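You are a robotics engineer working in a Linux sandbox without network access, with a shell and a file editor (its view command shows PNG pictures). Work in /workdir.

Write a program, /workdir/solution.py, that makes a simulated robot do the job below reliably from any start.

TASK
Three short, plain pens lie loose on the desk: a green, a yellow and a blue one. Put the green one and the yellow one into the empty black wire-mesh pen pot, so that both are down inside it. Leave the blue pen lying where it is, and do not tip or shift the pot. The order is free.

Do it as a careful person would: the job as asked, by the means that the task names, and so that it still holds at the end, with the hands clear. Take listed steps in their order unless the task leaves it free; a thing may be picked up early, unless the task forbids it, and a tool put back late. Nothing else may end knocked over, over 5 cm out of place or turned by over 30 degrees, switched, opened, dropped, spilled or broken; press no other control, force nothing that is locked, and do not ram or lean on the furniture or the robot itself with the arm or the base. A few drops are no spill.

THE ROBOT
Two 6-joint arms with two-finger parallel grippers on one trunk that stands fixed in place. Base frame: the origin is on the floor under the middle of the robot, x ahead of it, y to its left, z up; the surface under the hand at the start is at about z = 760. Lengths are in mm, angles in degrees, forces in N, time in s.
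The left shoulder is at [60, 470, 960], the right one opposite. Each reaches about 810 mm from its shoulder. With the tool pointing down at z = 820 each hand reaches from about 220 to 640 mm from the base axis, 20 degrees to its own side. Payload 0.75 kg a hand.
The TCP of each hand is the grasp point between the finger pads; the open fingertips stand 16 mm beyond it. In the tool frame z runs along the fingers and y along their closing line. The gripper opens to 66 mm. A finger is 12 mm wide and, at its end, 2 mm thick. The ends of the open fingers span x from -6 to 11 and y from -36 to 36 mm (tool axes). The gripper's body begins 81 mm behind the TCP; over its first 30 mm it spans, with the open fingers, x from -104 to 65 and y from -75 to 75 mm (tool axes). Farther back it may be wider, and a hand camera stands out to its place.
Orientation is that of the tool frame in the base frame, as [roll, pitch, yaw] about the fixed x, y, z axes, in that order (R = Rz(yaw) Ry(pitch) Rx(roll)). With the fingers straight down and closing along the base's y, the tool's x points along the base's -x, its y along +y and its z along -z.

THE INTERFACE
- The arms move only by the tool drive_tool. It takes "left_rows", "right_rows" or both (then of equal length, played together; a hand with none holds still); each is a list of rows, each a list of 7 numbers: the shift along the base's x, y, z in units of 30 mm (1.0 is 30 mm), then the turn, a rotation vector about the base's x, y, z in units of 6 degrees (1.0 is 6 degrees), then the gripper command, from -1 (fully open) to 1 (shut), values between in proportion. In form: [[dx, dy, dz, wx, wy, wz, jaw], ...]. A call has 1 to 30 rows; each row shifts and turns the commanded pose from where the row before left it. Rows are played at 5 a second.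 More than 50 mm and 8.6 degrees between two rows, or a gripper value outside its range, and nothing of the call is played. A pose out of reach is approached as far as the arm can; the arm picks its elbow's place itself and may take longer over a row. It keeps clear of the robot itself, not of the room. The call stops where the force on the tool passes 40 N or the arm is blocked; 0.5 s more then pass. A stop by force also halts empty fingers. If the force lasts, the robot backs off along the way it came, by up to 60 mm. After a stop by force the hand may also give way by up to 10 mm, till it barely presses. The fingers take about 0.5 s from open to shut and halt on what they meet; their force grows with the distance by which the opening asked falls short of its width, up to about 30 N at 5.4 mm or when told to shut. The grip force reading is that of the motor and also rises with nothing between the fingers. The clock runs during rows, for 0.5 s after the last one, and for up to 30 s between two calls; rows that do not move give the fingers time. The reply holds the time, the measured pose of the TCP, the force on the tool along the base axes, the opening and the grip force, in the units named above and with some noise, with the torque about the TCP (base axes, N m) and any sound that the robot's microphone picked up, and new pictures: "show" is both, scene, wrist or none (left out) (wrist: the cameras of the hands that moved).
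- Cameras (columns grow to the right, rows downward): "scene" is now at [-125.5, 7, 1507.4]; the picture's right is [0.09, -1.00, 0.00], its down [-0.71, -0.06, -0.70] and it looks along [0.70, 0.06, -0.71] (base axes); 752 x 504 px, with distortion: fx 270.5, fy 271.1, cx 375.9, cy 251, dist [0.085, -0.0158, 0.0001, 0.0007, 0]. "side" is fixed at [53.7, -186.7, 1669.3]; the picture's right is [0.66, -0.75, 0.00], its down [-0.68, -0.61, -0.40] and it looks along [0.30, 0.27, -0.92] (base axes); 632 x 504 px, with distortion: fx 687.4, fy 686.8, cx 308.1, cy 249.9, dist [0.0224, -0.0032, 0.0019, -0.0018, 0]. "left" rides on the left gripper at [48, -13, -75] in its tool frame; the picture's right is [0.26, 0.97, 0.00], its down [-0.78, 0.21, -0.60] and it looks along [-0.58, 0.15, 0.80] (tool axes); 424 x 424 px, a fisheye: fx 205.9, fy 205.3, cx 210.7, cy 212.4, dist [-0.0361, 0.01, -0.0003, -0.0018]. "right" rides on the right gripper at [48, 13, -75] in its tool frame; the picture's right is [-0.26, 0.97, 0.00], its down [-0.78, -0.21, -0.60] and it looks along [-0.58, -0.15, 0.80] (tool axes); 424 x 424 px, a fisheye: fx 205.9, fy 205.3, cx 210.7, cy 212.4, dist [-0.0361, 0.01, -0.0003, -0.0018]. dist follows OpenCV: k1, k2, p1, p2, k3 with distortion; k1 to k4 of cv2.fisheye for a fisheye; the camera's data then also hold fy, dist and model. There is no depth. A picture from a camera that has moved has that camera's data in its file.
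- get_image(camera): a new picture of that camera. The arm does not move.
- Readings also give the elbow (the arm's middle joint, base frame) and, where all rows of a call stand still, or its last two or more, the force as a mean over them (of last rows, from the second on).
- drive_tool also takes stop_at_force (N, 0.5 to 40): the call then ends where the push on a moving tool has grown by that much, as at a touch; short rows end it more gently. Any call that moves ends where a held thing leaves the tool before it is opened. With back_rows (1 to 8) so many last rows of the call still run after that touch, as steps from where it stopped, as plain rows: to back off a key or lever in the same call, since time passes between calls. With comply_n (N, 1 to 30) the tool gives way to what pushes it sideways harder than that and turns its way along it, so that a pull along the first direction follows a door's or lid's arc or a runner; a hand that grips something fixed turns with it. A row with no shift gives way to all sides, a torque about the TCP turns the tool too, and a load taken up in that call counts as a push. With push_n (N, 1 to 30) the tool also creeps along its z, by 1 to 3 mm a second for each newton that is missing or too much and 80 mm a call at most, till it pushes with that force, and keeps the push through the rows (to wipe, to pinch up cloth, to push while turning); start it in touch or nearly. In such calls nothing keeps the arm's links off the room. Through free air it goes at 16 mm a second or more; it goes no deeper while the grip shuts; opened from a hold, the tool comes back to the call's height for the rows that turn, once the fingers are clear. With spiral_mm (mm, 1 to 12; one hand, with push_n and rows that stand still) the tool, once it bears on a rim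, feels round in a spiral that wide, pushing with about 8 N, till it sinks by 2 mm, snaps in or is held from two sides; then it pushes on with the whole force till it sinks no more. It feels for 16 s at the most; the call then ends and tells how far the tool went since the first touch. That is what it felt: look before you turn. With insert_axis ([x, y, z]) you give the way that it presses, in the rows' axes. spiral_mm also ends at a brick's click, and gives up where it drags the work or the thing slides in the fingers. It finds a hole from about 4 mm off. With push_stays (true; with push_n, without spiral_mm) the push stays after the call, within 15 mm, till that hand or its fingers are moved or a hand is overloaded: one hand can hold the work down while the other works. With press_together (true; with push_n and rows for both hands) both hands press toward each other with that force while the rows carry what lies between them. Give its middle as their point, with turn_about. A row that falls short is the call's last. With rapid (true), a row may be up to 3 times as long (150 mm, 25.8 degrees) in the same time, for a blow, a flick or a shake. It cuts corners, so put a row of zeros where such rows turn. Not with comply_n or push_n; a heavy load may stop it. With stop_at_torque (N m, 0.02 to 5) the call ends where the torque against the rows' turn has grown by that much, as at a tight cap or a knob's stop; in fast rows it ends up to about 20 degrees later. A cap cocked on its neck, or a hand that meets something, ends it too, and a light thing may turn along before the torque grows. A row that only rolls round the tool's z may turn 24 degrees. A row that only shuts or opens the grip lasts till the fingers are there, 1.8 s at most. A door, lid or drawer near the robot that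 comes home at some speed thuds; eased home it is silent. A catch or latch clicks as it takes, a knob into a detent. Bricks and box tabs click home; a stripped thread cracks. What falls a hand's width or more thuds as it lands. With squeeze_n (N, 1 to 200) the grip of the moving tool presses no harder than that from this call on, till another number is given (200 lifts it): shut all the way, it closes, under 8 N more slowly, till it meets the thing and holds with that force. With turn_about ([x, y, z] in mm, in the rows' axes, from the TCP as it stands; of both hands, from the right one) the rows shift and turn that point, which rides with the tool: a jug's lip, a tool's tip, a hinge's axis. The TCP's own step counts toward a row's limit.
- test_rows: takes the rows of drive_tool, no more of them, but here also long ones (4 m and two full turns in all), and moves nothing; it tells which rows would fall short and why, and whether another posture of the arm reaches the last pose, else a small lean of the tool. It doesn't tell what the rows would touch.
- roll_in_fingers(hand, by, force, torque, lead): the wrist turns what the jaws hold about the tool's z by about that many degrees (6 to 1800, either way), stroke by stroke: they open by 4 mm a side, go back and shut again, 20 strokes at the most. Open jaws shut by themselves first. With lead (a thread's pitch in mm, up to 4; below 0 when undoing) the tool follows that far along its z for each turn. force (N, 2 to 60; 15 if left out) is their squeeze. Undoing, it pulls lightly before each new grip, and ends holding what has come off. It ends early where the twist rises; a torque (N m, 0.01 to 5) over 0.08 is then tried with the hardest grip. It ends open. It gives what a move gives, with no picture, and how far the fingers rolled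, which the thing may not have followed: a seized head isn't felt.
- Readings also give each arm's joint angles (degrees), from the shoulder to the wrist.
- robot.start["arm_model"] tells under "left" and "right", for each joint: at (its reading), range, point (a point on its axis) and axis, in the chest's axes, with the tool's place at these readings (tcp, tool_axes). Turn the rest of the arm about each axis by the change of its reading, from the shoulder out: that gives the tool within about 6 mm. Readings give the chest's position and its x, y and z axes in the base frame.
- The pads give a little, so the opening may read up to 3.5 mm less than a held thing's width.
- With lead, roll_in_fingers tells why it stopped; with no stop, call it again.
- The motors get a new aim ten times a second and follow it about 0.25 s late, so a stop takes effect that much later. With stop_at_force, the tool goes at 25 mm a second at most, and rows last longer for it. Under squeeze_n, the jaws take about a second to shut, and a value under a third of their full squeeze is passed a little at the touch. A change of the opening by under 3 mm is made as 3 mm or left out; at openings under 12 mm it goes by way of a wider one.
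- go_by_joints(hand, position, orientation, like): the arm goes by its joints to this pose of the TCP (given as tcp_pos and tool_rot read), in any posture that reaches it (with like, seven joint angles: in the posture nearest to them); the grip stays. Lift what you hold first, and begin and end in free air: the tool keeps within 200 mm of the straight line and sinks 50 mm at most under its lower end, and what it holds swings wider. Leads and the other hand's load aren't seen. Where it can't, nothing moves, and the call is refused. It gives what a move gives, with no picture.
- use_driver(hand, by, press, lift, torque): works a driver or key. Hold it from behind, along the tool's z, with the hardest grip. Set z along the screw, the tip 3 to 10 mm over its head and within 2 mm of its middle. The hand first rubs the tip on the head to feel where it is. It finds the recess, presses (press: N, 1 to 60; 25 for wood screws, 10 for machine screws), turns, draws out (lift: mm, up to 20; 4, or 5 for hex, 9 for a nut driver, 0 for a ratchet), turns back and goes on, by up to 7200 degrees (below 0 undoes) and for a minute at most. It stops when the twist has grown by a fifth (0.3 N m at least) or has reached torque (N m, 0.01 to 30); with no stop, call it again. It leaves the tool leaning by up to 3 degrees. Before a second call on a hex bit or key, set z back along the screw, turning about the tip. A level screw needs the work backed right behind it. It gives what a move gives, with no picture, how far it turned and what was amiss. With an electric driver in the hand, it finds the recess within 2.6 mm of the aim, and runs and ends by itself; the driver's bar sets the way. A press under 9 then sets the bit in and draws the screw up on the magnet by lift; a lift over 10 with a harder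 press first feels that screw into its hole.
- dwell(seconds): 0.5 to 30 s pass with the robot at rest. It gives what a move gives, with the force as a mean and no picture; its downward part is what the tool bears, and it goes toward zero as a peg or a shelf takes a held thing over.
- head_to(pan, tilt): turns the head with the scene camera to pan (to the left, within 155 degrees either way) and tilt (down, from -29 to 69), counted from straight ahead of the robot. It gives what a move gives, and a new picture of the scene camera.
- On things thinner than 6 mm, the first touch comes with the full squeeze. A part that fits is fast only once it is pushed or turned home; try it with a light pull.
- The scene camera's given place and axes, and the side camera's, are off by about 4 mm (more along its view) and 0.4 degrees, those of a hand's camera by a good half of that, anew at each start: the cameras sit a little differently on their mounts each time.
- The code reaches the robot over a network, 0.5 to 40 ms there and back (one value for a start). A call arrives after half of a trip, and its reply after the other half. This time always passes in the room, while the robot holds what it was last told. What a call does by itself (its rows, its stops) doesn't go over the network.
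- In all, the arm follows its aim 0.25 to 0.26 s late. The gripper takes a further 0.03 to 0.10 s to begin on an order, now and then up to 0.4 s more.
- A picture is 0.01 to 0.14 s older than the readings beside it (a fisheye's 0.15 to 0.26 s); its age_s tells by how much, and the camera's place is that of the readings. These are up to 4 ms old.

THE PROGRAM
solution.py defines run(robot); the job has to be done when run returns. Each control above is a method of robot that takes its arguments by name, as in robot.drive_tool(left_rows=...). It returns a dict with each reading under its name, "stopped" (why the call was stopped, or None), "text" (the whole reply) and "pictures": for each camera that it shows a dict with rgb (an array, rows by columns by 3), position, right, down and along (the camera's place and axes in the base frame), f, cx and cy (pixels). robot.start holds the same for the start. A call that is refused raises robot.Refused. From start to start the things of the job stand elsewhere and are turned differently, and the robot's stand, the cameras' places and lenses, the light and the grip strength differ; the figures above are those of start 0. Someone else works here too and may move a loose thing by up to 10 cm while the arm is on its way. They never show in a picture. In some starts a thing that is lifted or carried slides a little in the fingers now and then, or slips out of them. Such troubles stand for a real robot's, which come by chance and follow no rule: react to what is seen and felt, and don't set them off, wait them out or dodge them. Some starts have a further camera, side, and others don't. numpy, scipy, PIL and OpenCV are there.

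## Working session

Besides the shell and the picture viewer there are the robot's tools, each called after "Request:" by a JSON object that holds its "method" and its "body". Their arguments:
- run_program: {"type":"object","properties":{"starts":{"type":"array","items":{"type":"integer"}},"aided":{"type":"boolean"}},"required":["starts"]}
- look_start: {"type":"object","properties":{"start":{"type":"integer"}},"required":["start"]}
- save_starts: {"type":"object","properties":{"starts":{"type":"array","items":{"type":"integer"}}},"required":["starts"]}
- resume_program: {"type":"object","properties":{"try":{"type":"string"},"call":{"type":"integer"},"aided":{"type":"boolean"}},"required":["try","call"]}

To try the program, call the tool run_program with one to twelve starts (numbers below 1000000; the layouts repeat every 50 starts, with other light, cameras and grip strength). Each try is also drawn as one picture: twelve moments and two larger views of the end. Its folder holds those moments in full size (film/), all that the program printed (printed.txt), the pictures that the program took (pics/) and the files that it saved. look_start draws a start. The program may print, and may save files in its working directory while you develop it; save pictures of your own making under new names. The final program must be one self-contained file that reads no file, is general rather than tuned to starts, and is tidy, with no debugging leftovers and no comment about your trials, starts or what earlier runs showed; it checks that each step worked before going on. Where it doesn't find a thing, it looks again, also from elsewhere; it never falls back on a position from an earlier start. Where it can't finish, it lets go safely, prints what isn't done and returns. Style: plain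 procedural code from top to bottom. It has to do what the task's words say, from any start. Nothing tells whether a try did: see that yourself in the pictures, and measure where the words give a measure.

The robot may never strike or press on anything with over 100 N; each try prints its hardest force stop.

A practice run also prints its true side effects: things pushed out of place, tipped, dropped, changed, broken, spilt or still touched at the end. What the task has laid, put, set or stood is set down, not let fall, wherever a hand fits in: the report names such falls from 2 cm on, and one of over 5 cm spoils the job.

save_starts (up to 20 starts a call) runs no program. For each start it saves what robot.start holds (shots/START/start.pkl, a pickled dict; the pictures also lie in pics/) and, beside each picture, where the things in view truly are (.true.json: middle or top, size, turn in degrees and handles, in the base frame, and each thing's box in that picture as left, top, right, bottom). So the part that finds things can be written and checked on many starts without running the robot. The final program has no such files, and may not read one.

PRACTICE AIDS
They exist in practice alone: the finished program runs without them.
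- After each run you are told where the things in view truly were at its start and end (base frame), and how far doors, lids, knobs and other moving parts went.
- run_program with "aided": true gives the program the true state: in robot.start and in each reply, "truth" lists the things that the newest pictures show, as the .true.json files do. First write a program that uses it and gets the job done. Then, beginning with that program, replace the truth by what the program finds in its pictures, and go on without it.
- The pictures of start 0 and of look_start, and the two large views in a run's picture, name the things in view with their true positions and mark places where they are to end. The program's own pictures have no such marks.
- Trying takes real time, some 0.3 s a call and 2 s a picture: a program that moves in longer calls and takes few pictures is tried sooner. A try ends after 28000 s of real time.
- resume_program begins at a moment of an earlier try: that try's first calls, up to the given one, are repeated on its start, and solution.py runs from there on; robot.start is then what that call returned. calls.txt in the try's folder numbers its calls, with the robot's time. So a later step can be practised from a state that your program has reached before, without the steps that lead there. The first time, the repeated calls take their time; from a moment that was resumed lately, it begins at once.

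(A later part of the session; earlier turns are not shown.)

```bash
cd /workdir && cat dev/parts/70_task.py dev/wrap.py dev/build.sh dev/load.py dev/sheet.py; ls runs
```

```text
# ---------------------------------------------------------------- the job

def see_pen(cam, colour, area):
    tint = colour_map(cam, colour)
    middle, angle, score = search_pen(cam, tint, area, DESK_Z + PEN_RADIUS)
    return trace_pen(cam, tint, middle, angle) if score > 0.05 else None


def pick(robot, arm, colour, grasp, rim):
    ends = grasp["ends"]
    arm["jaw"] = 1.0 - PICK_OPENING / 33.0
    for height in (150.0, 75.0, 35.0, 16.0):
        pinch, rotation = grasp_pose(ends, grasp)
        move(robot, arm, pinch + height * UP, rotation)
        cam = look(robot, arm)
        seen = see_pen(cam, colour, around(ends.mean(axis=0), 120))
        ends = seen if (seen[1] - seen[0]) @ (ends[1] - ends[0]) > 0 else seen[::-1]
        note('pick', height, tool_pose(arm)[0], ends[0], np.linalg.norm(ends[1] - ends[0]), heading_of(ends[1] - ends[0]))
    pinch, rotation = grasp_pose(ends, grasp)
    for _ in range(8):
        before = tool_pose(arm)[0]
        move(robot, arm, np.r_[pinch[:2], before[2] - 4.0], rotation)
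        after = tool_pose(arm)[0]
        note('touch', after, arm['reading'][arm['hand']+'_wrist_force'], arm['reading'][arm['hand']+'_tool_rot'])
        if before[2] - after[2] < 1.5: break
    look(robot, arm)
    set_jaws(robot, arm, 0.0)
    note('shut', tool_pose(arm)[0], opening_of(arm))
    look(robot, arm)
    move(robot, arm, tool_pose(arm)[0] + 30 * UP, step=10)
    look(robot, arm)
    rise(robot, arm, CARRY_Z)
    note('lift', opening_of(arm))
    look(robot, arm)


def put(robot, arm, colour, rim, tip):
    plan = plan_release(arm, rim, tip)
    note('release', plan['tilt'], plan['fall'])
    for height in (95.0, 70.0, 45.0):
        settle(robot, arm, np.r_[plan['pinch'][:2], rim[2] + height], plan['rotation'], within=2.5)
        cam = look(robot, arm)
        if height == 95:
            rim = search_pot(cam, around(rim, 120))[0]
        rim, axis, score = fit_pot(cam, rim, UP, 5.0 if height == 95 else 1.5)
        fix = Rotation.align_vectors([UP], [axis])[0]
        pinch = tool_pose(arm)[0]
        rim = pinch + fix.apply(rim - pinch)
        arm['lean'] = fix * arm['lean']
        plan = plan_release(arm, rim, tip, [plan['tilt']])
        note('pot', height, rim, np.degrees(axis[:2]), score)
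    settle(robot, arm, plan['pinch'] + 15 * UP, plan['rotation'], step=10)
    look(robot, arm)
    settle(robot, arm, plan['pinch'], plan['rotation'], step=6)
    note('down', tool_pose(arm)[0] - plan['pinch'])
    look(robot, arm)
    set_jaws(robot, arm, RELEASE_OPENING)
    look(robot, arm)
    move(robot, arm, tool_pose(arm)[0] + 30 * UP, step=10)
    rise(robot, arm, CARRY_Z)
    look(robot, arm)


def run(robot):
    arms = [new_arm(robot.start, hand) for hand in ("left", "right")]
    for arm in arms:
        park(robot, arm)
    for colour in ("green", "yellow"):
        cam = robot.head_to(pan=0.0, tilt=52.0)["pictures"]["scene"]
        rim, score = search_pot(cam, DESK_AREA)
        ends = see_pen(cam, colour, DESK_AREA)
        note('scene', rim, score, ends[0], ends[1])
        arm = arms[colour == "green"]
        grasp = plan_grasp(arm, ends, rim)
        note('grasp', {k: round(float(v), 1) for k, v in grasp.items() if k != 'ends'})
        pick(robot, arm, colour, grasp, rim)
        a = np.radians(90 - grasp['tilt'])
        put(robot, arm, colour, rim, (PEN_LENGTH - GRIP_FROM_END) * np.array([np.sin(a), 0, np.cos(a)]))
        park(robot, arm)


# ---- development logging
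import pickle, traceback
LOG=[]
np.set_printoptions(precision=1,suppress=True,linewidth=200)
def note(*a):
    LOG.append(('note',a,None)); open('notes.txt','a').write(' '.join(str(round(float(x),2)) if isinstance(x,(float,np.floating)) else str(x) for x in a)+'\n')
class Spy:
    def __init__(s,r): s._r=r; s.start=r.start; s.Refused=r.Refused; LOG.append(('start',{},r.start))
    def __getattr__(s,n):
        f=getattr(s._r,n)
        def g(**k):
            r=f(**k); LOG.append((n,k,r))
            if r.get('stopped'): note('STOPPED',r['stopped'])
            return r
        return g
_run=run
def run(robot):
    try: _run(Spy(robot))
    except Exception: note(traceback.format_exc()); raise
    finally: pickle.dump(LOG,open('log.pkl','wb'))
cd /workdir; cat dev/parts/*.py dev/wrap.py > solution.py; python3 -m py_compile solution.py
import glob
for _f in sorted(glob.glob('/workdir/dev/parts/*.py')): exec(compile(open(_f).read(),_f,'exec'))
import pickle,json,os,sys,time
from PIL import Image
def truth(s):
    T={}
    for f in glob.glob(f'/workdir/shots/{s}/pics/*.true.json'):
        for t in json.load(open(f))['things']: T[t['name']]=t
    return T
def start(s): return pickle.load(open(f'/workdir/shots/{s}/start.pkl','rb'))
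SHOTS=sorted(int(x) for x in os.listdir('/workdir/shots'))
np.set_printoptions(precision=1,suppress=True,linewidth=200)
def draw_pot(im,cam,rim,axis,k=1,off=(0,0),col=(255,0,0)):
    a=unit(np.cross(axis,[0,1,0])); b=np.cross(axis,a); t=np.linspace(0,2*np.pi,40)[:,None]
    for h in (-2,-96):
        for u in project(cam,rim+h*axis+38*(np.cos(t)*a+np.sin(t)*b)):
            cv2.circle(im,(int((u[0]-off[0]+.5)*k),int((u[1]-off[1]+.5)*k)),1,col,-1)
import sys,glob,numpy as np,cv2
from PIL import Image
# sheet.py out ncol size gamma files...
out,n,sz,g=sys.argv[1],int(sys.argv[2]),int(sys.argv[3]),float(sys.argv[4]); fs=sys.argv[5:]
ims=[]
for f in fs:
    im=np.array(Image.open(f).convert('RGB')); im=cv2.resize(im,(sz,sz*im.shape[0]//im.shape[1]),interpolation=cv2.INTER_AREA)
    im=(255*(im/255.)**g).astype(np.uint8); cv2.putText(im,f.split('/')[-1][:-4],(3,12),0,.45,(255,255,0),1); ims.append(im)
H=max(i.shape[0] for i in ims); S=np.zeros((H*((len(ims)+n-1)//n),sz*n,3),np.uint8)
for k,i in enumerate(ims): S[k//n*H:k//n*H+i.shape[0],k%n*sz:k%n*sz+sz]=i
Image.fromarray(S).save(out)
002_start2
003_start1
003_start6
006_start6
007_start1
008_start0
008_start2
008_start3
008_start4
008_start5
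008_start7
```

```bash
cd /workdir && for s in 0 2 3 4 5 7; do echo "=== $s"; cat runs/008_start$s/notes.txt | cut -c1-200; done; ls runs/008_start0 runs/008_start0/pics runs/008_start0/film
```

```text
=== 0
scene [360.  40. 858.] 0.74 [ 360.3 -133.3  763.5] [ 431.4 -108.   763.5]
grasp {'tilt': 38.0, 'yaw': 0.0, 'roll': 0.0, 'cost': 0.0, 'gap': 83.6}
pick 150.0 [ 366.  -132.8  908.3] [ 361.1 -116.5  763.5] 76.0 23.48
pick 75.0 [ 368.4 -114.3  838.6] [ 351.  -116.2  763.5] 76.0 23.9
pick 35.0 [ 359.2 -112.4  798.1] [ 346.7 -117.3  763.5] 75.0 23.93
pick 16.0 [ 354.5 -112.9  779.6] [ 345.8 -117.7  763.5] 74.0 23.97
touch [ 353.  -114.7  775.1] [0.0, -2.7, 4.9] [179.7, -37.9, 23.8]
touch [ 354.  -115.1  770.8] [-3.1, -3.8, 7.2] [179.7, -37.8, 24.3]
touch [ 355.  -113.   768.1] [-3.8, -9.1, 5.4] [-179.4, -38.2, 23.5]
touch [ 353.5 -113.9  763.7] [-3.7, -9.7, 5.7] [-179.9, -38.0, 23.9]
touch [ 353.7 -113.2  762.2] [-6.5, -8.8, 10.2] [179.9, -38.1, 24.3]
shut [ 353.9 -112.6  762.1] 5.3
lift 5.2
release 20.0 8.22
pot 95.0 [346.9  35.7 865.9] [-6.1 -2.8] 0.8
pot 70.0 [347.   39.5 864.5] [0.1 0.2] 0.89
pot 45.0 [348.2  42.3 864. ] [0.3 0.6] 0.89
down [-0.5 -0.2 -0.8]
scene [360.  40. 858.] 0.74 [433.4 109.5 763.5] [356.9 136.3 763.5]
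grasp {'tilt': 38.0, 'yaw': 0.0, 'roll': 0.0, 'cost': 0.0, 'gap': 21.8}
pick 150.0 [363.4 136.6 908.4] [357.3 122.  763.5] 77.5 -19.62
pick 75.0 [364.1 119.7 840.8] [355.6 127.3 763.5] 76.0 -19.57
pick 35.0 [363.7 123.9 797.2] [355.9 130.7 763.5] 75.0 -19.44
pick 16.0 [365.2 129.1 779. ] [355.1 132.2 763.5] 75.0 -19.13
touch [363.1 129.1 775.5] [3.1, -2.1, 5.0] [-179.9, -38.3, -19.2]
touch [363.4 130.8 770.2] [-6.1, 8.2, 6.6] [-179.6, -37.8, -19.5]
touch [363.2 128.7 765.8] [-4.8, 8.4, 7.0] [-179.9, -37.8, -19.1]
touch [364.2 128.3 763.3] [-1.4, -0.2, 2.1] [179.6, -38.2, -18.7]
touch [364.4 128.7 761.4] [-0.7, -1.8, 8.4] [179.8, -38.2, -19.1]
touch [364.4 128.6 761.3] [-5.2, 9.8, 11.2] [179.7, -38.2, -19.0]
shut [362.2 125.1 760.8] 5.3
lift 5.3
release 20.0 8.22
pot 95.0 [341.5  40.6 865.1] [-2.4  5.1] 0.77
pot 70.0 [341.9  41.  862.1] [-0.6  0.1] 0.79
pot 45.0 [343.8  39.6 861.6] [-0.1  0.1] 0.67
down [-0.9  0.8 -0.1]
=== 2
scene [395.  60. 858.] 0.76 [ 416.5 -131.3  763.5] [ 488.4 -106.7  763.5]
grasp {'tilt': 38.0, 'yaw': 0.0, 'roll': 0.0, 'cost': 0.0, 'gap': 93.9}
pick 150.0 [ 422.6 -129.8  907.8] [ 408.2 -122.5  763.5] 74.5 18.93
pick 75.0 [ 414.5 -122.7  840.3] [ 406.2 -126.8  763.5] 73.0 18.43
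pick 35.0 [ 415.6 -121.3  798.6] [ 406.5 -130.3  763.5] 73.5 18.98
pick 16.0 [ 414.2 -127.9  778.9] [ 406.5 -131.7  763.5] 73.0 18.47
touch [ 416.3 -128.5  776.1] [-4.0, -4.9, 5.1] [-179.9, -38.5, 18.6]
touch [ 415.  -130.3  770.7] [-4.7, -6.2, 6.0] [-179.8, -38.0, 18.0]
touch [ 414.9 -127.9  765.7] [-7.1, -9.1, 6.5] [179.9, -37.9, 18.6]
touch [ 414.6 -128.3  763.3] [-2.3, -1.2, 7.8] [179.7, -37.8, 18.8]
touch [ 415.2 -127.4  762.9] [-4.3, -0.7, 11.6] [-179.6, -38.3, 18.6]
shut [ 414.3 -125.6  762.5] 5.2
lift 5.2
release 25.0 8.4
pot 95.0 [382.   55.3 868.3] [-0.2 -4.2] 0.85
pot 70.0 [381.2  54.6 867.2] [-0.6 -0.2] 0.94
pot 45.0 [381.2  55.2 866.1] [-0.6 -0.3] 0.91
down [-0.2 -0.9 -0.2]
scene [395.  60. 858.] 0.77 [487.7 112.5 763.5] [416.  137.8 763.5]
grasp {'tilt': 38.0, 'yaw': -30.0, 'roll': -15.0, 'cost': 15.2, 'gap': 24.4}
pick 150.0 [418.4 137.9 909.8] [440.1 123.8 763.5] 50.0 -20.59
pick 75.0 [446.2 121.1 839. ] [410.1 135.  763.5] 31.0 -21.86
pick 35.0 [422.  132.2 801.7] [406.5 135.9 763.5] 74.0 -21.08
pick 16.0 [414.6 132.9 778.6] [404.7 135.5 763.5] 72.5 -21.81
touch [412.8 131.2 774.2] [-2.3, 0.5, 5.2] [161.0, -36.8, -40.2]
touch [412.  132.4 769.3] [-8.3, 5.8, 6.8] [161.1, -36.3, -40.5]
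touch [411.5 132.9 765.4] [-7.6, 5.5, 6.8] [161.2, -36.3, -40.6]
touch [414.7 132.1 763.5] [-12.0, 10.9, 13.6] [161.3, -36.9, -40.2]
touch [415.2 131.8 763.3] [-14.0, 13.7, 18.0] [161.4, -37.0, -40.4]
shut [415.3 132.4 760.5] 5.6
lift 5.2
release 20.0 8.22
pot 95.0 [387.5  69.8 863.6] [-1.2 10.9] 0.69
pot 70.0 [375.3  60.6 866.2] [-5.6 -6.1] 0.82
pot 45.0 [375.   55.5 865.1] [-0.2  0.6] 0.79
down [-0.1  0.7 -1.3]
=== 3
scene [340.  65. 858.] 0.72 [372.3 -82.  763.5] [443.9 -56.4 763.5]
grasp {'tilt': 38.0, 'yaw': 0.0, 'roll': 0.0, 'cost': 0.0, 'gap': 49.1}
pick 150.0 [376.9 -80.9 905.9] [369.  -89.1 763.5] 75.0 18.04
pick 75.0 [378.6 -85.9 839.3] [370.1 -87.4 763.5] 76.0 18.14
pick 35.0 [378.5 -84.9 798.8] [370.2 -87.2 763.5] 76.0 18.51
pick 16.0 [378.4 -85.1 778.8] [369.8 -86.2 763.5] 78.5 18.52
touch [378.7 -83.8 774.7] [-5.7, -9.0, 5.6] [180.0, -38.1, 18.6]
touch [378.  -83.3 771.3] [-4.4, -7.6, 5.6] [180.0, -38.1, 18.5]
touch [377.1 -83.2 766.9] [-6.4, -9.7, 7.3] [-179.8, -37.7, 18.4]
touch [377.9 -82.7 766.5] [-10.1, -15.0, 13.2] [-179.8, -38.2, 18.4]
shut [379.  -82.1 766.5] 5.2
lift 5.2
release 20.0 8.22
pot 95.0 [324.6  56.6 864. ] [-0.4 -0.1] 0.85
pot 70.0 [322.3  52.6 862.8] [-1.1 -1.1] 0.86
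pot 45.0 [323.2  53.9 861.3] [-0.1 -0.4] 0.85
down [-1.1  0.5 -0.6]
scene [340.  65. 858.] 0.7 [443.2 161.9 763.5] [369.  187.8 763.5]
grasp {'tilt': 32.0, 'yaw': 0.0, 'roll': 0.0, 'cost': 6.3, 'gap': 20.6}
pick 150.0 [374.8 188.6 908.4] [362.4 185.7 763.5] 75.0 -19.06
pick 75.0 [369.7 181.7 838.1] [361.6 182.8 763.5] 74.0 -19.64
pick 35.0 [369.9 182.9 798.8] [361.5 181.9 763.5] 74.0 -20.02
pick 16.0 [369.6 177.  779.9] [361.  181.4 763.5] 74.5 -19.99
touch [368.7 177.8 776.3] [-4.9, 6.2, 6.3] [-180.0, -31.9, -20.0]
touch [370.8 178.3 772.9] [-2.5, 0.9, 5.4] [-179.9, -32.3, -20.1]
touch [370.7 178.3 768.9] [-1.0, 1.6, 5.5] [179.9, -32.2, -19.8]
touch [368.3 178.9 764.8] [-0.5, 2.2, 4.1] [-180.0, -31.5, -20.1]
touch [369.2 175.7 764.9] [-10.2, 8.5, 16.6] [179.5, -32.6, -19.5]
STOPPED stopped in row 1 (left hand): the force on the tool passed its limit at 40 N (the readings are from after the stop); the commanded pose is now the measured one
Traceback (most recent call last):
  File "solution.py", line 527, in run
    try: _run(Spy(robot))
         ~~~~^^^^^^^^^^^^
  File "solution.py", line 504, in run
    pick(robot, arm, colour, grasp, rim)
    ~~~~^^^^^^^^^^^^^^^^^^^^^^^^^^^^^^^^
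  File "solution.py", line 455, in pick
    set_jaws(robot, arm, 0.0)
    ~~~~~~~~^^^^^^^^^^^^^^^^^
  File "solution.py", line 341, in set_jaws
    play(robot, arm, np.zeros((4, 6)))
    ~~~~^^^^^^^^^^^^^^^^^^^^^^^^^^^^^^
  File "solution.py", line 306, in play
    raise Trouble(f"the {arm['hand']} arm stopped: {arm['reading']['stopped']}")
<run_path>.Trouble: the left arm stopped: stopped in row 1 (left hand): the force on the tool passed its limit at 40 N (the readings are from after the stop); the commanded pose is now the measured on

=== 4
scene [470. -30. 858.] 0.73 [ 376.6 -133.9  763.5] [ 448.  -107.9  763.5]
grasp {'tilt': 38.0, 'yaw': 0.0, 'roll': 0.0, 'cost': 0.0, 'gap': 77.3}
pick 150.0 [ 383.1 -135.3  909.6] [ 371.1 -146.2  763.5] 73.0 18.69
pick 75.0 [ 378.7 -143.1  839.6] [ 376.4 -143.5  763.5] 76.0 18.48
pick 35.0 [ 383.4 -142.3  795.9] [ 378.  -140.6  763.5] 76.0 18.83
pick 16.0 [ 386.6 -137.5  780.2] [ 377.7 -139.9  763.5] 77.0 19.07
touch [ 387.5 -135.5  777.9] [0.9, 2.8, 4.8] [-179.6, -38.6, 18.9]
touch [ 386.2 -136.2  774.5] [-0.9, 1.7, 4.7] [-179.6, -38.1, 18.9]
touch [ 385.4 -139.1  768.6] [-6.2, -10.0, 5.6] [179.4, -37.6, 19.5]
touch [ 386.5 -136.9  766.7] [-7.5, -10.2, 11.2] [-180.0, -37.9, 19.0]
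touch [ 387.5 -134.9  767.3] [-8.1, -8.8, 16.4] [-179.5, -38.5, 18.7]
shut [ 389.6 -137.   766.9] 5.4
lift 5.4
release 20.0 8.22
pot 95.0 [454.9 -64.5 866.6] [  2.9 -11.8] 0.69
pot 70.0 [446.3 -50.9 854.7] [-3.6  8.3] 0.75
pot 45.0 [446.2 -46.4 854.8] [-2.   1.7] 0.8
down [-0.1  0.4  0.3]
scene [465. -30. 858.] 0.79 [449.4 111.4 763.5] [370.7 137.7 763.5]
grasp {'tilt': 38.0, 'yaw': 0.0, 'roll': 0.0, 'cost': 0.0, 'gap': 128.2}
pick 150.0 [376.4 137.9 908.2] [378.6 144.4 763.5] 75.0 -21.79
pick 75.0 [386.8 142.3 839.9] [376.3 137.  763.5] 77.0 -22.59
pick 35.0 [382.5 133.1 797. ] [375.9 131.3 763.5] 77.5 -22.84
pick 16.0 [384.6 128.2 779. ] [374.5 129.6 763.5] 80.0 -23.43
touch [382.5 126.  775.5] [-5.3, 7.0, 7.0] [179.8, -37.9, -23.0]
touch [382.4 125.2 772.3] [-4.9, 4.3, 5.4] [180.0, -38.0, -23.5]
touch [384.  124.7 770.1] [-0.1, -2.6, 4.5] [179.7, -38.5, -23.4]
touch [383.8 126.2 767.5] [-0.5, 4.5, 5.3] [180.0, -38.3, -23.4]
touch [383.8 126.  767.3] [-7.1, 12.9, 14.6] [-179.9, -38.1, -23.4]
shut [385.4 128.2 766.6] 5.0
lift 5.0
release 30.0 10.16
pot 95.0 [537.6 -24.2 871.4] [-0.6  3.6] 0.45
Traceback (most recent call last):
  File "solution.py", line 527, in run
    try: _run(Spy(robot))
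         ~~~~^^^^^^^^^^^^
  File "solution.py", line 506, in run
    put(robot, arm, colour, rim, (PEN_LENGTH - GRIP_FROM_END) * np.array([np.sin(a), 0, np.cos(a)]))
    ~~~^^^^^^^^^^^^^^^^^^^^^^^^^^^^^^^^^^^^^^^^^^^^^^^^^^^^^^^^^^^^^^^^^^^^^^^^^^^^^^^^^^^^^^^^^^^^^
  File "solution.py", line 469, in put
    settle(robot, arm, np.r_[plan['pinch'][:2], rim[2] + height], plan['rotation'], within=2.5)
                             ~~~~^^^^^^^^^
TypeError: 'NoneType' object is not subscriptable

=== 5
scene [415.  90. 858.] 0.72 [432.  -94.8 763.5] [503.7 -69.8 763.5]
grasp {'tilt': 38.0, 'yaw': 0.0, 'roll': 0.0, 'cost': 0.0, 'gap': 88.8}
pick 150.0 [438.2 -96.  904.3] [408.7 -63.2 763.5] 76.5 20.42
pick 75.0 [417.1 -61.6 840.5] [403.5 -69.2 763.5] 76.0 21.02
pick 35.0 [409.8 -65.5 798.3] [400.6 -71.8 763.5] 75.0 20.76
pick 16.0 [411.  -69.6 779.7] [401.2 -72.4 763.5] 74.0 20.42
touch [410.1 -69.9 775.9] [1.7, 2.5, 4.1] [179.9, -38.0, 20.5]
touch [408.9 -69.3 770.9] [-4.9, -9.3, 6.3] [-179.9, -38.1, 20.0]
touch [408.6 -68.5 766.2] [-5.9, -6.2, 6.0] [-179.9, -38.0, 20.6]
touch [409.6 -69.  763.4] [-7.7, -10.6, 10.0] [179.8, -38.0, 20.8]
touch [410.7 -67.9 763.1] [-10.0, -11.1, 11.5] [-179.6, -38.4, 20.1]
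shut [410.3 -65.7 762.8] 5.4
lift 5.4
release 35.0 11.83
pot 95.0 [429.4 188.7 873.8] [1.3 3.2] 0.43
Traceback (most recent call last):
  File "solution.py", line 527, in run
    try: _run(Spy(robot))
         ~~~~^^^^^^^^^^^^
  File "solution.py", line 506, in run
    put(robot, arm, colour, rim, (PEN_LENGTH - GRIP_FROM_END) * np.array([np.sin(a), 0, np.cos(a)]))
    ~~~^^^^^^^^^^^^^^^^^^^^^^^^^^^^^^^^^^^^^^^^^^^^^^^^^^^^^^^^^^^^^^^^^^^^^^^^^^^^^^^^^^^^^^^^^^^^^
  File "solution.py", line 469, in put
    settle(robot, arm, np.r_[plan['pinch'][:2], rim[2] + height], plan['rotation'], within=2.5)
                             ~~~~^^^^^^^^^
TypeError: 'NoneType' object is not subscriptable

=== 7
scene [335.  25. 858.] 0.8 [ 353.  -135.3  763.5] [ 421.3 -111.2  763.5]
grasp {'tilt': 38.0, 'yaw': 0.0, 'roll': 0.0, 'cost': 0.0, 'gap': 65.1}
pick 150.0 [ 359.  -132.9  909.2] [ 358.6 -126.3  763.5] 74.0 23.72
pick 75.0 [ 366.  -124.2  838.7] [ 355.6 -126.2  763.5] 72.0 23.78
pick 35.0 [ 363.5 -123.   798.9] [ 354.1 -126.1  763.5] 71.5 23.23
pick 16.0 [ 361.8 -123.8  778.4] [ 352.9 -126.6  763.5] 71.5 23.3
touch [ 362.2 -121.7  775.9] [2.1, 3.3, 3.9] [-179.6, -38.5, 22.9]
touch [ 360.5 -124.2  771.1] [-0.3, 0.0, 3.0] [179.8, -37.8, 23.1]
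touch [ 360.6 -123.4  766.6] [-5.4, -6.7, 6.3] [179.9, -38.0, 23.6]
touch [ 362.1 -122.4  763.4] [-5.2, -10.6, 7.4] [180.0, -37.9, 23.2]
touch [ 362.5 -121.4  763. ] [-0.7, -0.3, 10.0] [-179.7, -38.8, 23.3]
shut [ 365.4 -125.3  763. ] 5.4
lift 5.3
release 20.0 8.22
pot 95.0 [336.8  31.2 862.5] [-3.6 -1.7] 0.89
pot 70.0 [336.7  29.1 863. ] [-0.3 -0.7] 0.93
pot 45.0 [335.9  30.  861.8] [-0.8 -0.5] 0.89
down [-0.  -0.8 -0.4]
scene [335.  25. 858.] 0.76 [421.4 104.6 763.5] [349.9 130.4 763.5]
grasp {'tilt': 38.0, 'yaw': -10.0, 'roll': 8.0, 'cost': 2.8, 'gap': 26.6}
pick 150.0 [355.6 128.9 907.8] [364.4 131.4 763.5] 78.0 -23.61
pick 75.0 [371.5 128.9 839.3] [361.4 129.7 763.5] 76.5 -24.02
pick 35.0 [369.1 126.9 797. ] [359.8 127.  763.5] 77.0 -24.23
pick 16.0 [368.7 124.  780.1] [359.1 126.3 763.5] 79.0 -24.12
touch [367.1 122.6 775.6] [-3.6, 9.5, 5.5] [-170.1, -37.6, -40.1]
touch [367.1 122.3 772.7] [-2.4, 6.3, 7.0] [-170.1, -37.7, -40.2]
touch [367.7 123.  768. ] [-2.8, 7.3, 6.4] [-169.3, -37.5, -40.6]
touch [367.8 121.8 767.6] [-5.8, 5.6, 12.3] [-169.6, -37.8, -40.3]
shut [366.7 120.7 766.7] 5.1
lift 5.1
release 20.0 8.22
pot 95.0 [331.4  35.9 864. ] [-4.6  2.4] 0.79
pot 70.0 [330.6  34.3 863.9] [-0.2  0. ] 0.82
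pot 45.0 [332.   31.  862.7] [-0.1 -0.3] 0.79
down [ 0.3 -0.3  1. ]
runs/008_start0:
calls.txt
film
film.png
log.pkl
notes.txt
pics
printed.txt
solution.py

runs/008_start0/film:
00_0s.png
01_13s.png
02_26s.png
03_31s.png
04_43s.png
05_56s.png
06_66s.png
07_80s.png
08_93s.png
09_99s.png
10_111s.png
11_119s.png

runs/008_start0/pics:
000_left.json
000_left.png
000_right.json
000_right.png
000_scene.json
000_scene.png
000_side.json
000_side.png
003_scene.json
003_scene.png
007_right.json
007_right.png
009_right.json
009_right.png
011_right.json
011_right.png
014_right.json
014_right.png
021_right.json
021_right.png
023_right.json
023_right.png
025_right.json
025_right.png
028_right.json
028_right.png
034_right.json
034_right.png
040_right.json
040_right.png
043_right.json
043_right.png
049_right.json
049_right.png
053_right.json
053_right.png
055_right.json
055_right.png
058_right.json
058_right.png
061_scene.json
061_scene.png
065_left.json
065_left.png
067_left.json
067_left.png
069_left.json
069_left.png
072_left.json
072_left.png
080_left.json
080_left.png
082_left.json
082_left.png
084_left.json
084_left.png
087_left.json
087_left.png
092_left.json
092_left.png
094_left.json
094_left.png
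098_left.json
098_left.png
101_left.json
101_left.png
103_left.json
103_left.png
106_left.json
106_left.png
109_left.json
109_left.png
```

```bash
cd /workdir && ls runs/008_start4/pics/*.png | tail -3; ls runs/008_start5/pics/*.png | tail -3; python3 dev/sheet.py v/a.png 4 424 0.8 $(ls runs/008_start4/pics/*.png | tail -1) $(ls runs/008_start5/pics/*.png | tail -1) runs/008_start0/pics/{092,094,098,101,103,106}_left.png
```

```text
runs/008_start4/pics/074_left.png
runs/008_start4/pics/077_left.png
runs/008_start4/pics/083_left.png
runs/008_start5/pics/025_right.png
runs/008_start5/pics/028_right.png
runs/008_start5/pics/033_right.png
```

View /workdir/v/a.png

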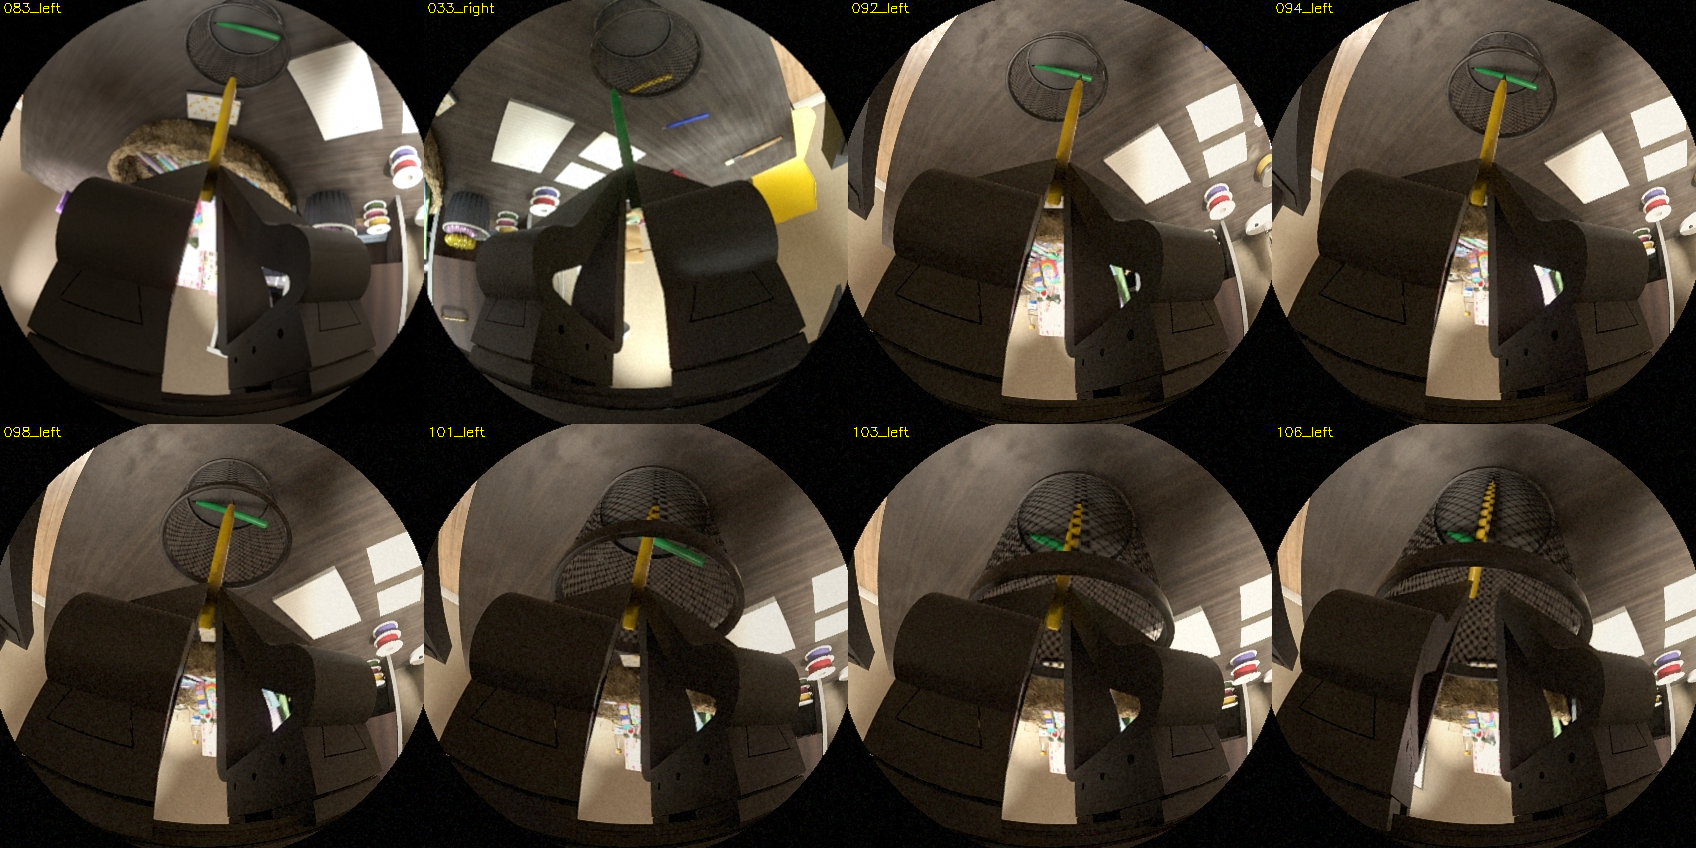

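```bash
cd /workdir && cat > dev/t_when.py <<'EOF'
exec(open('/workdir/dev/load.py').read())
for run in sys.argv[1:]:
    L=pickle.load(open(f'/workdir/runs/{run}/log.pkl','rb'))
    last={}
    print('==',run)
    n=0
    for name,k,r in L:
        if name=='note':
            print('      note',str(k[0])[:10], end=';'); continue
        if name!='start': n+=1
        t=r.get('truth')
        if t:
            ths=t if isinstance(t,list) else t.get('things',t)
            if isinstance(ths,dict): ths=[x for v in ths.values() for x in (v if isinstance(v,list) else v['things'])]
            for x in ths:
                if 'pot' in x['name']:
                    p=np.array(x.get('middle',x.get('top')))
                    if 'p' not in last or np.abs(p-last['p']).max()>0.05: print('\n',n,name,k if name!='drive_tool' else '',x['name'],p)
                    last['p']=p
    print()
EOF
python3 dev/t_when.py 008_start0 008_start2 008_start4
```

```text
== 008_start0

 0 start {} pen pot NoneTraceback (most recent call last):
  File "/workdir/dev/t_when.py", line 18, in <module>
    if 'p' not in last or np.abs(p-last['p']).max()>0.05: print('\n',n,name,k if name!='drive_tool' else '',x['name'],p)
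                                 ~^~~~~~~~~~
TypeError: unsupported operand type(s) for -: 'NoneType' and 'NoneType'
```

```bash
cd /workdir && python3 - <<'EOF'
import pickle
L=pickle.load(open('runs/008_start0/log.pkl','rb'))
print(L[0][2]['truth'][:3])
for name,k,r in L[1:]:
    if name=='get_image': print(r.keys()); print(r['truth']); break
EOF
```

```text
[{'name': 'green mini pen', 'centre': [400.0, -120.0, 763.0], 'size': [7.0, 7.0, 80.0], 'yaw': -70.0, 'tilt': 90, 'foot_top_z': [760.0, 767.0]}, {'name': 'pen pot', 'centre': [356.0, 36.0, 809.0], 'size': [80.0, 80.0, 98.0], 'yaw': -93.0, 'tilt': 0, 'foot_top_z': [760.0, 858.0]}, {'name': 'yellow mini pen', 'centre': [400.0, 120.0, 763.0], 'size': [7.0, 7.0, 80.0], 'yaw': -110.0, 'tilt': 90, 'foot_top_z': [760.0, 767.0]}]
dict_keys(['stopped', 'text', 'taken', 'truth', 'pictures'])
[{'name': 'green mini pen', 'centre': [400.0, -120.0, 763.0], 'size': [7.0, 7.0, 80.0], 'yaw': -70.0, 'tilt': 90, 'foot_top_z': [760.0, 767.0]}, {'name': 'pen pot', 'centre': [356.0, 36.0, 809.0], 'size': [80.0, 80.0, 98.0], 'yaw': -93.0, 'tilt': 0, 'foot_top_z': [760.0, 858.0]}, {'name': 'yellow mini pen', 'centre': [400.0, 120.0, 763.0], 'size': [7.0, 7.0, 80.0], 'yaw': -110.0, 'tilt': 90, 'foot_top_z': [760.0, 767.0]}, {'name': 'floral pocket mirror', 'centre': [541.0, -145.0, 765.0], 'size': [85.0, 56.0, 9.0], 'yaw': -130.0, 'tilt': 0, 'foot_top_z': [760.0, 769.0]}, {'name': 'grey floral bag clip lever', 'centre': [570.0, -232.0, 781.0], 'moves': 'turns', 'axis': [-0.58, 0.82, 0.0], 'pivot': [569.0, -232.0, 780.0], 'now': -0.0, 'shut_open': [0.0, 20.0]}, {'name': 'lemon print bag clip lever', 'centre': [577.0, -268.0, 781.0], 'moves': 'turns', 'axis': [-0.35, 0.94, 0.0], 'pivot': [576.0, -269.0, 780.0], 'now': -0.0, 'shut_open': [0.0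, 20.0]}, {'name': 'lemon print bag clip', 'centre': [580.0, -267.0, 775.0], 'size': [34.0, 75.0, 11.0], 'yaw': -69.0, 'tilt': 0, 'foot_top_z': [769.0, 780.0]}, {'name': 'pink flower magnet', 'centre': [638.0, -202.0, 783.0], 'size': [20.0, 20.0, 10.0], 'yaw': -90.0, 'tilt': 0, 'foot_top_z': [778.0, 788.0]}, {'name': 'yellow flower magnet', 'centre': [636.0, -226.0, 783.0], 'size': [20.0, 20.0, 10.0], 'yaw': -90.0, 'tilt': 0, 'foot_top_z': [778.0, 788.0]}, {'name': 'paste brush', 'centre': [323.0, 400.0, 765.0], 'size': [18.0, 11.0, 155.0], 'yaw': -90.0, 'tilt': 90, 'foot_top_z': [760.0, 771.0]}, {'name': 'order pad', 'centre': [585.0, 40.0, 764.0], 'size': [105.0, 148.0, 8.0], 'yaw': -86.0, 'tilt': 0, 'foot_top_z': [760.0, 768.0]}, {'name': 'mint sticky note pad', 'centre': [654.0, -217.0, 774.0], 'size': [76.0, 76.0, 9.0], 'yaw': -85.0, 'tilt': 0, 'foot_top_z': [769.0, 778.0]}, {'name': 'long marker cap', 'centre': [571.0, -368.0, 775.0], 'size': [12.0, 12.0, 29.0], 'yaw': 83.0, 'tilt': 90, 'foot_top_z': [769.0, 781.0]}, {'name': 'floral click pen', 'centre': [616.0, -306.0, 774.0], 'size': [12.0, 10.0, 135.0], 'yaw': 85.0, 'tilt': 90, 'foot_top_z': [769.0, 779.0]}, {'name': 'teal highlighter', 'centre': [629.0, -320.0, 776.0], 'size': [13.0, 13.0, 113.0], 'yaw': 82.0, 'tilt': 90, 'foot_top_z': [769.0, 782.0]}, {'name': 'correction tape supply reel', 'centre': [641.0, -284.0, 775.0], 'moves': 'turns', 'axis': [0.0, 0.0, 1.0], 'pivot': [641.0, -284.0, 775.0], 'now': -0.0, 'shut_open': [0.0, 360.0]}]
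```

```bash
cd /workdir && cat > dev/t_when.py <<'EOF'
exec(open('/workdir/dev/load.py').read())
for run in sys.argv[1:]:
    L=pickle.load(open(f'/workdir/runs/{run}/log.pkl','rb'))
    last={}
    print('==',run)
    n=0
    for name,k,r in L:
        if name=='note':
            if k[0] not in('touch',): print('   note',str(k[0])[:10], end=';')
            continue
        if name!='start': n+=1
        for x in r.get('truth') or []:
            if x['name']=='pen pot' or 'mini pen' in x['name']:
                p=np.array(x['centre']+[x['tilt']])
                if x['name'] not in last or np.abs(p-last[x['name']]).max()>0.05: print('\n',n,name,x['name'],p,x['yaw'],x['foot_top_z'],end='')
                last[x['name']]=p
    print()
EOF
python3 dev/t_when.py 008_start0 008_start2 008_start4
```

```text
== 008_start0

 0 start green mini pen [ 400. -120.  763.   90.] -70.0 [760.0, 767.0]
 0 start pen pot [356.  36. 809.   0.] -93.0 [760.0, 858.0]
 0 start yellow mini pen [400. 120. 763.  90.] -110.0 [760.0, 767.0]
 0 start blue mini pen [400. 220. 763.  90.] -110.0 [760.0, 767.0]   note scene;   note grasp;   note pick;   note pick;   note pick;   note pick;
 19 drive_tool green mini pen [ 400. -118.  763.   90.] -71.0 [759.0, 768.0]   note shut;
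 21 drive_tool green mini pen [ 398. -121.  785.   89.] -71.0 [780.0, 790.0]
 23 drive_tool green mini pen [ 390. -115.  947.   84.] -71.0 [939.0, 956.0]   note lift;   note release;
 25 drive_tool green mini pen [363.  33. 922.  32.] 131.0 [886.0, 958.0]
 26 drive_tool green mini pen [364.  35. 917.  30.] 130.0 [880.0, 954.0]
 27 drive_tool green mini pen [363.  35. 923.  30.] 131.0 [886.0, 959.0]
 28 drive_tool green mini pen [363.  36. 928.  29.] 130.0 [891.0, 965.0]   note pot;
 30 drive_tool green mini pen [355.  30. 907.  23.] 130.0 [869.0, 946.0]
 31 drive_tool green mini pen [354.  31. 908.  23.] 129.0 [870.0, 947.0]
 32 drive_tool green mini pen [354.  34. 910.  23.] 129.0 [871.0, 948.0]
 33 drive_tool green mini pen [354.  30. 903.  24.] 129.0 [865.0, 942.0]   note pot;
 35 drive_tool green mini pen [356.  34. 881.  23.] 129.0 [842.0, 919.0]
 36 drive_tool green mini pen [354.  35. 878.  24.] 129.0 [839.0, 916.0]   note pot;
 38 drive_tool green mini pen [356.  37. 823.  24.] 129.0 [785.0, 862.0]
 39 drive_tool green mini pen [357.  37. 820.  24.] 129.0 [782.0, 858.0]
 40 drive_tool green mini pen [356.  39. 824.  24.] 129.0 [785.0, 862.0]
 41 drive_tool green mini pen [356.  38. 821.  24.] 129.0 [783.0, 859.0]
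 43 drive_tool green mini pen [359.  36. 807.  24.] 129.0 [769.0, 846.0]
 44 drive_tool green mini pen [357.  37. 806.  24.] 129.0 [768.0, 844.0]   note down;
 46 drive_tool green mini pen [361.  30. 785.  60.] 122.0 [761.0, 809.0]   note scene;   note grasp;   note pick;   note pick;   note pick;   note pick;
 69 drive_tool yellow mini pen [399. 116. 764.  91.] -110.0 [759.0, 769.0]   note shut;
 71 drive_tool yellow mini pen [399. 122. 785.  90.] -109.0 [780.0, 789.0]
 73 drive_tool yellow mini pen [397. 122. 949.  88.] -108.0 [943.0, 955.0]   note lift;   note release;
 75 drive_tool yellow mini pen [365.  46. 926.  36.] 52.0 [890.0, 961.0]
 76 drive_tool yellow mini pen [367.  41. 922.  33.] 53.0 [886.0, 958.0]
 77 drive_tool yellow mini pen [366.  42. 927.  33.] 53.0 [890.0, 963.0]   note pot;
 79 drive_tool yellow mini pen [348.  40. 908.  27.] 52.0 [870.0, 946.0]   note pot;
 81 drive_tool yellow mini pen [349.  41. 882.  26.] 51.0 [845.0, 920.0]
 82 drive_tool yellow mini pen [349.  41. 876.  27.] 52.0 [838.0, 914.0]   note pot;
 84 drive_tool yellow mini pen [353.  39. 824.  27.] 52.0 [786.0, 861.0]
 85 drive_tool yellow mini pen [350.  38. 821.  27.] 52.0 [784.0, 859.0]
 87 drive_tool yellow mini pen [350.  39. 806.  27.] 51.0 [769.0, 844.0]   note down;
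 89 drive_tool green mini pen [356.  30. 785.  60.] 123.0 [761.0, 809.0]
 89 drive_tool pen pot [351.  36. 809.   0.] -92.0 [760.0, 858.0]
 89 drive_tool yellow mini pen [346.  33. 786.  59.] 175.0 [761.0, 810.0]
 91 drive_tool green mini pen [355.  30. 785.  60.] 122.0 [761.0, 809.0]
 91 drive_tool pen pot [350.  36. 809.   0.] -92.0 [760.0, 858.0]
 91 drive_tool yellow mini pen [345.  33. 786.  59.] 174.0 [761.0, 810.0]
== 008_start2

 0 start green mini pen [ 450. -120.  763.   90.] -70.0 [760.0, 767.0]
 0 start pen pot [387.  57. 809.   0.] 92.0 [760.0, 858.0]
 0 start yellow mini pen [450. 120. 763.  90.] -110.0 [760.0, 767.0]
 0 start blue mini pen [450. 220. 763.  90.] -110.0 [760.0, 767.0]   note scene;   note grasp;   note pick;   note pick;   note pick;   note pick;
 19 drive_tool green mini pen [ 449. -115.  764.   91.] -71.0 [759.0, 769.0]   note shut;
 21 drive_tool green mini pen [ 450. -122.  783.   90.] -72.0 [778.0, 787.0]
 23 drive_tool green mini pen [ 448. -121.  951.   88.] -73.0 [945.0, 957.0]   note lift;   note release;
 25 drive_tool green mini pen [401.  60. 917.  32.] 128.0 [881.0, 954.0]
 26 drive_tool green mini pen [403.  60. 912.  29.] 128.0 [875.0, 949.0]
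 27 drive_tool green mini pen [402.  63. 921.  28.] 128.0 [884.0, 959.0]   note pot;
 29 drive_tool green mini pen [387.  59. 907.  24.] 128.0 [868.0, 945.0]
 30 drive_tool green mini pen [388.  58. 907.  24.] 128.0 [869.0, 945.0]
 31 drive_tool green mini pen [390.  60. 912.  24.] 129.0 [874.0, 951.0]
 32 drive_tool green mini pen [387.  60. 907.  24.] 129.0 [869.0, 946.0]   note pot;
 34 drive_tool green mini pen [388.  61. 879.  24.] 129.0 [841.0, 918.0]   note pot;
 36 drive_tool green mini pen [387.  62. 825.  23.] 129.0 [786.0, 863.0]
 37 drive_tool green mini pen [389.  58. 824.  23.] 129.0 [785.0, 862.0]
 38 drive_tool green mini pen [388.  61. 824.  23.] 129.0 [786.0, 863.0]
 40 drive_tool green mini pen [387.  59. 809.  23.] 129.0 [771.0, 848.0]   note down;
 42 drive_tool green mini pen [386.  57. 784.  63.] 135.0 [761.0, 806.0]   note scene;   note grasp;   note pick;   note pick;   note pick;   note pick;
 64 drive_tool yellow mini pen [445. 108. 766.  90.] -142.0 [762.0, 771.0]   note shut;
 66 drive_tool yellow mini pen [441. 110. 787.  89.] -143.0 [781.0, 792.0]
 68 drive_tool yellow mini pen [438. 111. 950.  87.] -145.0 [943.0, 957.0]   note lift;   note release;
 70 drive_tool yellow mini pen [392.  71. 928.  39.] 11.0 [894.0, 962.0]
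 71 drive_tool yellow mini pen [396.  70. 927.  37.] -2.0 [892.0, 961.0]   note pot;
 73 drive_tool yellow mini pen [392.  72. 897.  26.] -7.0 [859.0, 935.0]
 74 drive_tool yellow mini pen [392.  73. 902.  25.] -7.0 [864.0, 940.0]   note pot;
 76 drive_tool yellow mini pen [382.  69. 884.  25.] -5.0 [845.0, 922.0]
 77 drive_tool yellow mini pen [383.  70. 876.  26.] -4.0 [838.0, 914.0]   note pot;
 79 drive_tool yellow mini pen [385.  63. 822.  25.] -4.0 [784.0, 860.0]
 80 drive_tool yellow mini pen [383.  65. 818.  25.] -4.0 [780.0, 856.0]
 81 drive_tool yellow mini pen [384.  66. 818.  25.] -4.0 [780.0, 856.0]
 82 drive_tool yellow mini pen [385.  64. 819.  25.] -4.0 [781.0, 857.0]
 84 drive_tool yellow mini pen [385.  64. 808.  25.] -4.0 [770.0, 847.0]
 85 drive_tool yellow mini pen [384.  66. 804.  25.] -5.0 [765.0, 842.0]   note down;
 87 drive_tool green mini pen [388.  60. 783.  63.] 137.0 [761.0, 805.0]
 87 drive_tool pen pot [388.  60. 809.   0.] 91.0 [760.0, 858.0]
 87 drive_tool yellow mini pen [381.  55. 786.  58.] 96.0 [761.0, 811.0]
== 008_start4

 0 start green mini pen [ 400. -120.  763.   90.] -70.0 [760.0, 767.0]
 0 start pen pot [453. -34. 809.   0.] -92.0 [760.0, 858.0]
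 0 start yellow mini pen [400. 120. 763.  90.] -110.0 [760.0, 767.0]
 0 start blue mini pen [400. 220. 763.  90.] -110.0 [760.0, 767.0]   note scene;   note grasp;   note pick;   note pick;   note pick;   note pick;
 19 drive_tool green mini pen [ 402. -123.  764.   90.] -71.0 [760.0, 768.0]   note shut;
 21 drive_tool green mini pen [ 399. -122.  784.   89.] -70.0 [780.0, 788.0]
 23 drive_tool green mini pen [ 406. -118.  955.   91.] -70.0 [951.0, 959.0]   note lift;   note release;
 25 drive_tool green mini pen [471. -23. 931.  33.] 135.0 [895.0, 966.0]   note pot;
 27 drive_tool green mini pen [454. -53. 909.  26.] 134.0 [871.0, 947.0]
 28 drive_tool green mini pen [456. -53. 913.  26.] 134.0 [875.0, 951.0]   note pot;
 30 drive_tool green mini pen [448. -43. 889.  26.] 137.0 [851.0, 926.0]
 31 drive_tool green mini pen [448. -42. 878.  27.] 136.0 [840.0, 915.0]   note pot;
 33 drive_tool green mini pen [448. -37. 824.  27.] 136.0 [786.0, 861.0]
 34 drive_tool green mini pen [447. -37. 823.  27.] 136.0 [785.0, 860.0]
 36 drive_tool green mini pen [448. -37. 807.  27.] 136.0 [770.0, 845.0]   note down;
 38 drive_tool green mini pen [451. -33. 784.  62.] 146.0 [762.0, 807.0]
 38 drive_tool pen pot [452. -34. 809.   0.] -92.0 [760.0, 858.0]   note scene;   note grasp;   note pick;   note pick;   note pick;   note pick;
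 60 drive_tool yellow mini pen [403. 124. 763.  90.] -109.0 [759.0, 768.0]   note shut;
 62 drive_tool yellow mini pen [398. 122. 786.  90.] -110.0 [781.0, 790.0]
 64 drive_tool yellow mini pen [403. 115. 953.  91.] -111.0 [948.0, 958.0]   note lift;   note release;
 66 drive_tool yellow mini pen [464. -39. 927.  25.] 19.0 [889.0, 966.0]
 67 drive_tool yellow mini pen [467. -42. 925.  22.] 19.0 [887.0, 964.0]
 68 drive_tool yellow mini pen [469. -39. 931.  22.] 19.0 [892.0, 970.0]
 69 drive_tool yellow mini pen [466. -41. 935.  22.] 19.0 [896.0, 974.0]   note pot;   note Traceback ;
```

```bash
cd /workdir && python3 - <<'EOF'
import pickle,numpy as np
for run,a,b in (('008_start0',84,93),('008_start2',83,90)):
    L=[x for x in pickle.load(open(f'runs/{run}/log.pkl','rb')) if x[0]!='note']
    for n in range(a,b):
        name,k,r=L[n]
        if name=='drive_tool': print(n,r['time'],r['left_tcp_pos'],r['left_tool_rot'],r['left_wrist_force'],r['left_grip_width'],r['left_gripper_force'],[ (x['centre']) for x in r['truth'] if x['name']=='pen pot'], r['text'][:0], r.get('sound'))
        else: print(n,name)
    print(L[a+5][2]['text'])
EOF
sed -n 84,94p runs/008_start0/calls.txt | cut -c1-200
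```

```text
84 107.2 [352.6, 29.9, 863.8] [-179.6, 26.2, 123.8] [2.2, -2.0, 6.3] 5.2 30.2 [[356.0, 36.0, 809.0]]  None
85 108.3 [350.1, 28.7, 861.6] [-179.3, 26.1, 123.7] [1.0, -2.3, 6.0] 5.2 30.1 [[356.0, 36.0, 809.0]]  None
86 get_image
87 109.8 [349.7, 30.2, 846.6] [-179.9, 26.2, 123.2] [1.1, -1.3, 5.5] 5.2 29.7 [[356.0, 36.0, 809.0]]  None
88 get_image
89 111.4 [349.7, 30.7, 845.8] [179.9, 26.3, 123.1] [3.1, -3.4, 5.2] 13.3 0.1 [[351.0, 36.0, 809.0]]  None
90 get_image
91 113.1 [348.5, 31.5, 870.6] [-179.8, 25.4, 123.3] [-0.8, 2.2, -9.6] 13.3 0.1 [[350.0, 36.0, 809.0]]  None
92 114.8 [350.4, 28.9, 964.3] [-180.0, 25.4, 123.0] [0.1, 1.1, -8.8] 13.3 0.0 [[350.0, 36.0, 809.0]]  None
time: 111.4
left_tcp_pos: [349.7, 30.7, 845.8]
left_tool_rot: [179.9, 26.3, 123.1]
left_wrist_force: [3.1, -3.4, 5.2]
left_mean force: [2.81, -2.93, 5.39]
left_ft_torque: [0.27, 0.27, 0.03]
left_grip_width: 13.3
left_gripper_force: 0.1
left_joint angles: [56.6, 27.8, 0.0, 97.4, 0.1, 28.6, -0.4]
left_elbow: [166.0, 309.0, 1198.0]
right_tcp_pos: [290.4, -300.9, 1091.9]
right_tool_rot: [-179.8, 1.5, -150.4]
right_wrist_force: [2.7, 1.6, -0.7]
right_mean force: [2.52, 1.82, 0.01]
right_ft_torque: [-0.02, 0.0, 0.0]
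right_grip_width: 13.3
right_gripper_force: 0.1
right_joint angles: [36.5, -14.6, 0.0, 99.6, -0.4, 93.6, 6.9]
right_elbow: [45.0, -481.0, 1265.1]
left joints allow a turn about the tool's z of: [170.0, -170.0]
chest position: [0.1, 0.0, 960.1]
chest axes: [[1.0, 0.0, 0.0], [0.0, 1.0, 0.0], [0.0, 0.0, 1.0]]
head pan, tilt: [0.1, 52.0]
83 get_image
84 110.2 [381.6, 45.2, 852.9] [177.8, 28.9, 127.1] [2.5, -3.6, 7.1] 5.2 32.8 [[387.0, 57.0, 809.0]]  None
85 111.3 [381.7, 46.5, 848.6] [177.4, 28.4, 126.4] [-9.2, 10.7, 1.0] 5.2 32.7 [[387.0, 57.0, 809.0]]  None
86 get_image
87 112.9 [381.6, 46.9, 848.5] [177.4, 28.1, 126.4] [-7.1, 10.1, 1.9] 13.2 0.0 [[388.0, 60.0, 809.0]]  None
88 get_image
89 114.7 [382.5, 46.9, 872.7] [177.6, 27.9, 127.0] [-0.5, 0.9, -10.0] 13.2 0.1 [[388.0, 60.0, 809.0]]  None
taken
84 107.2 s drive_tool
85 108.3 s drive_tool
86 108.3 s get_image
87 109.8 s drive_tool
88 109.8 s get_image
89 111.4 s drive_tool
90 111.4 s get_image
91 113.1 s drive_tool
92 114.8 s drive_tool
93 114.8 s get_image
94 115.9 s drive_tool
```

```bash
cd /workdir && cat > solution.py <<'EOF'
def show(r,tag):
    print(tag,r['left_grip_width'],r['left_tcp_pos'],[(x['name'][:3],x['centre'],x['tilt']) for x in r['truth'] if x['name'] in('pen pot','yellow mini pen','green mini pen')])
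def run(robot):
    for w in (8.6,12,15,18,22):
        r=robot.drive_tool(left_rows=[[0,0,0,0,0,0,1-w/33]]*4); show(r,w)
EOF
```

```text
(no output)
```

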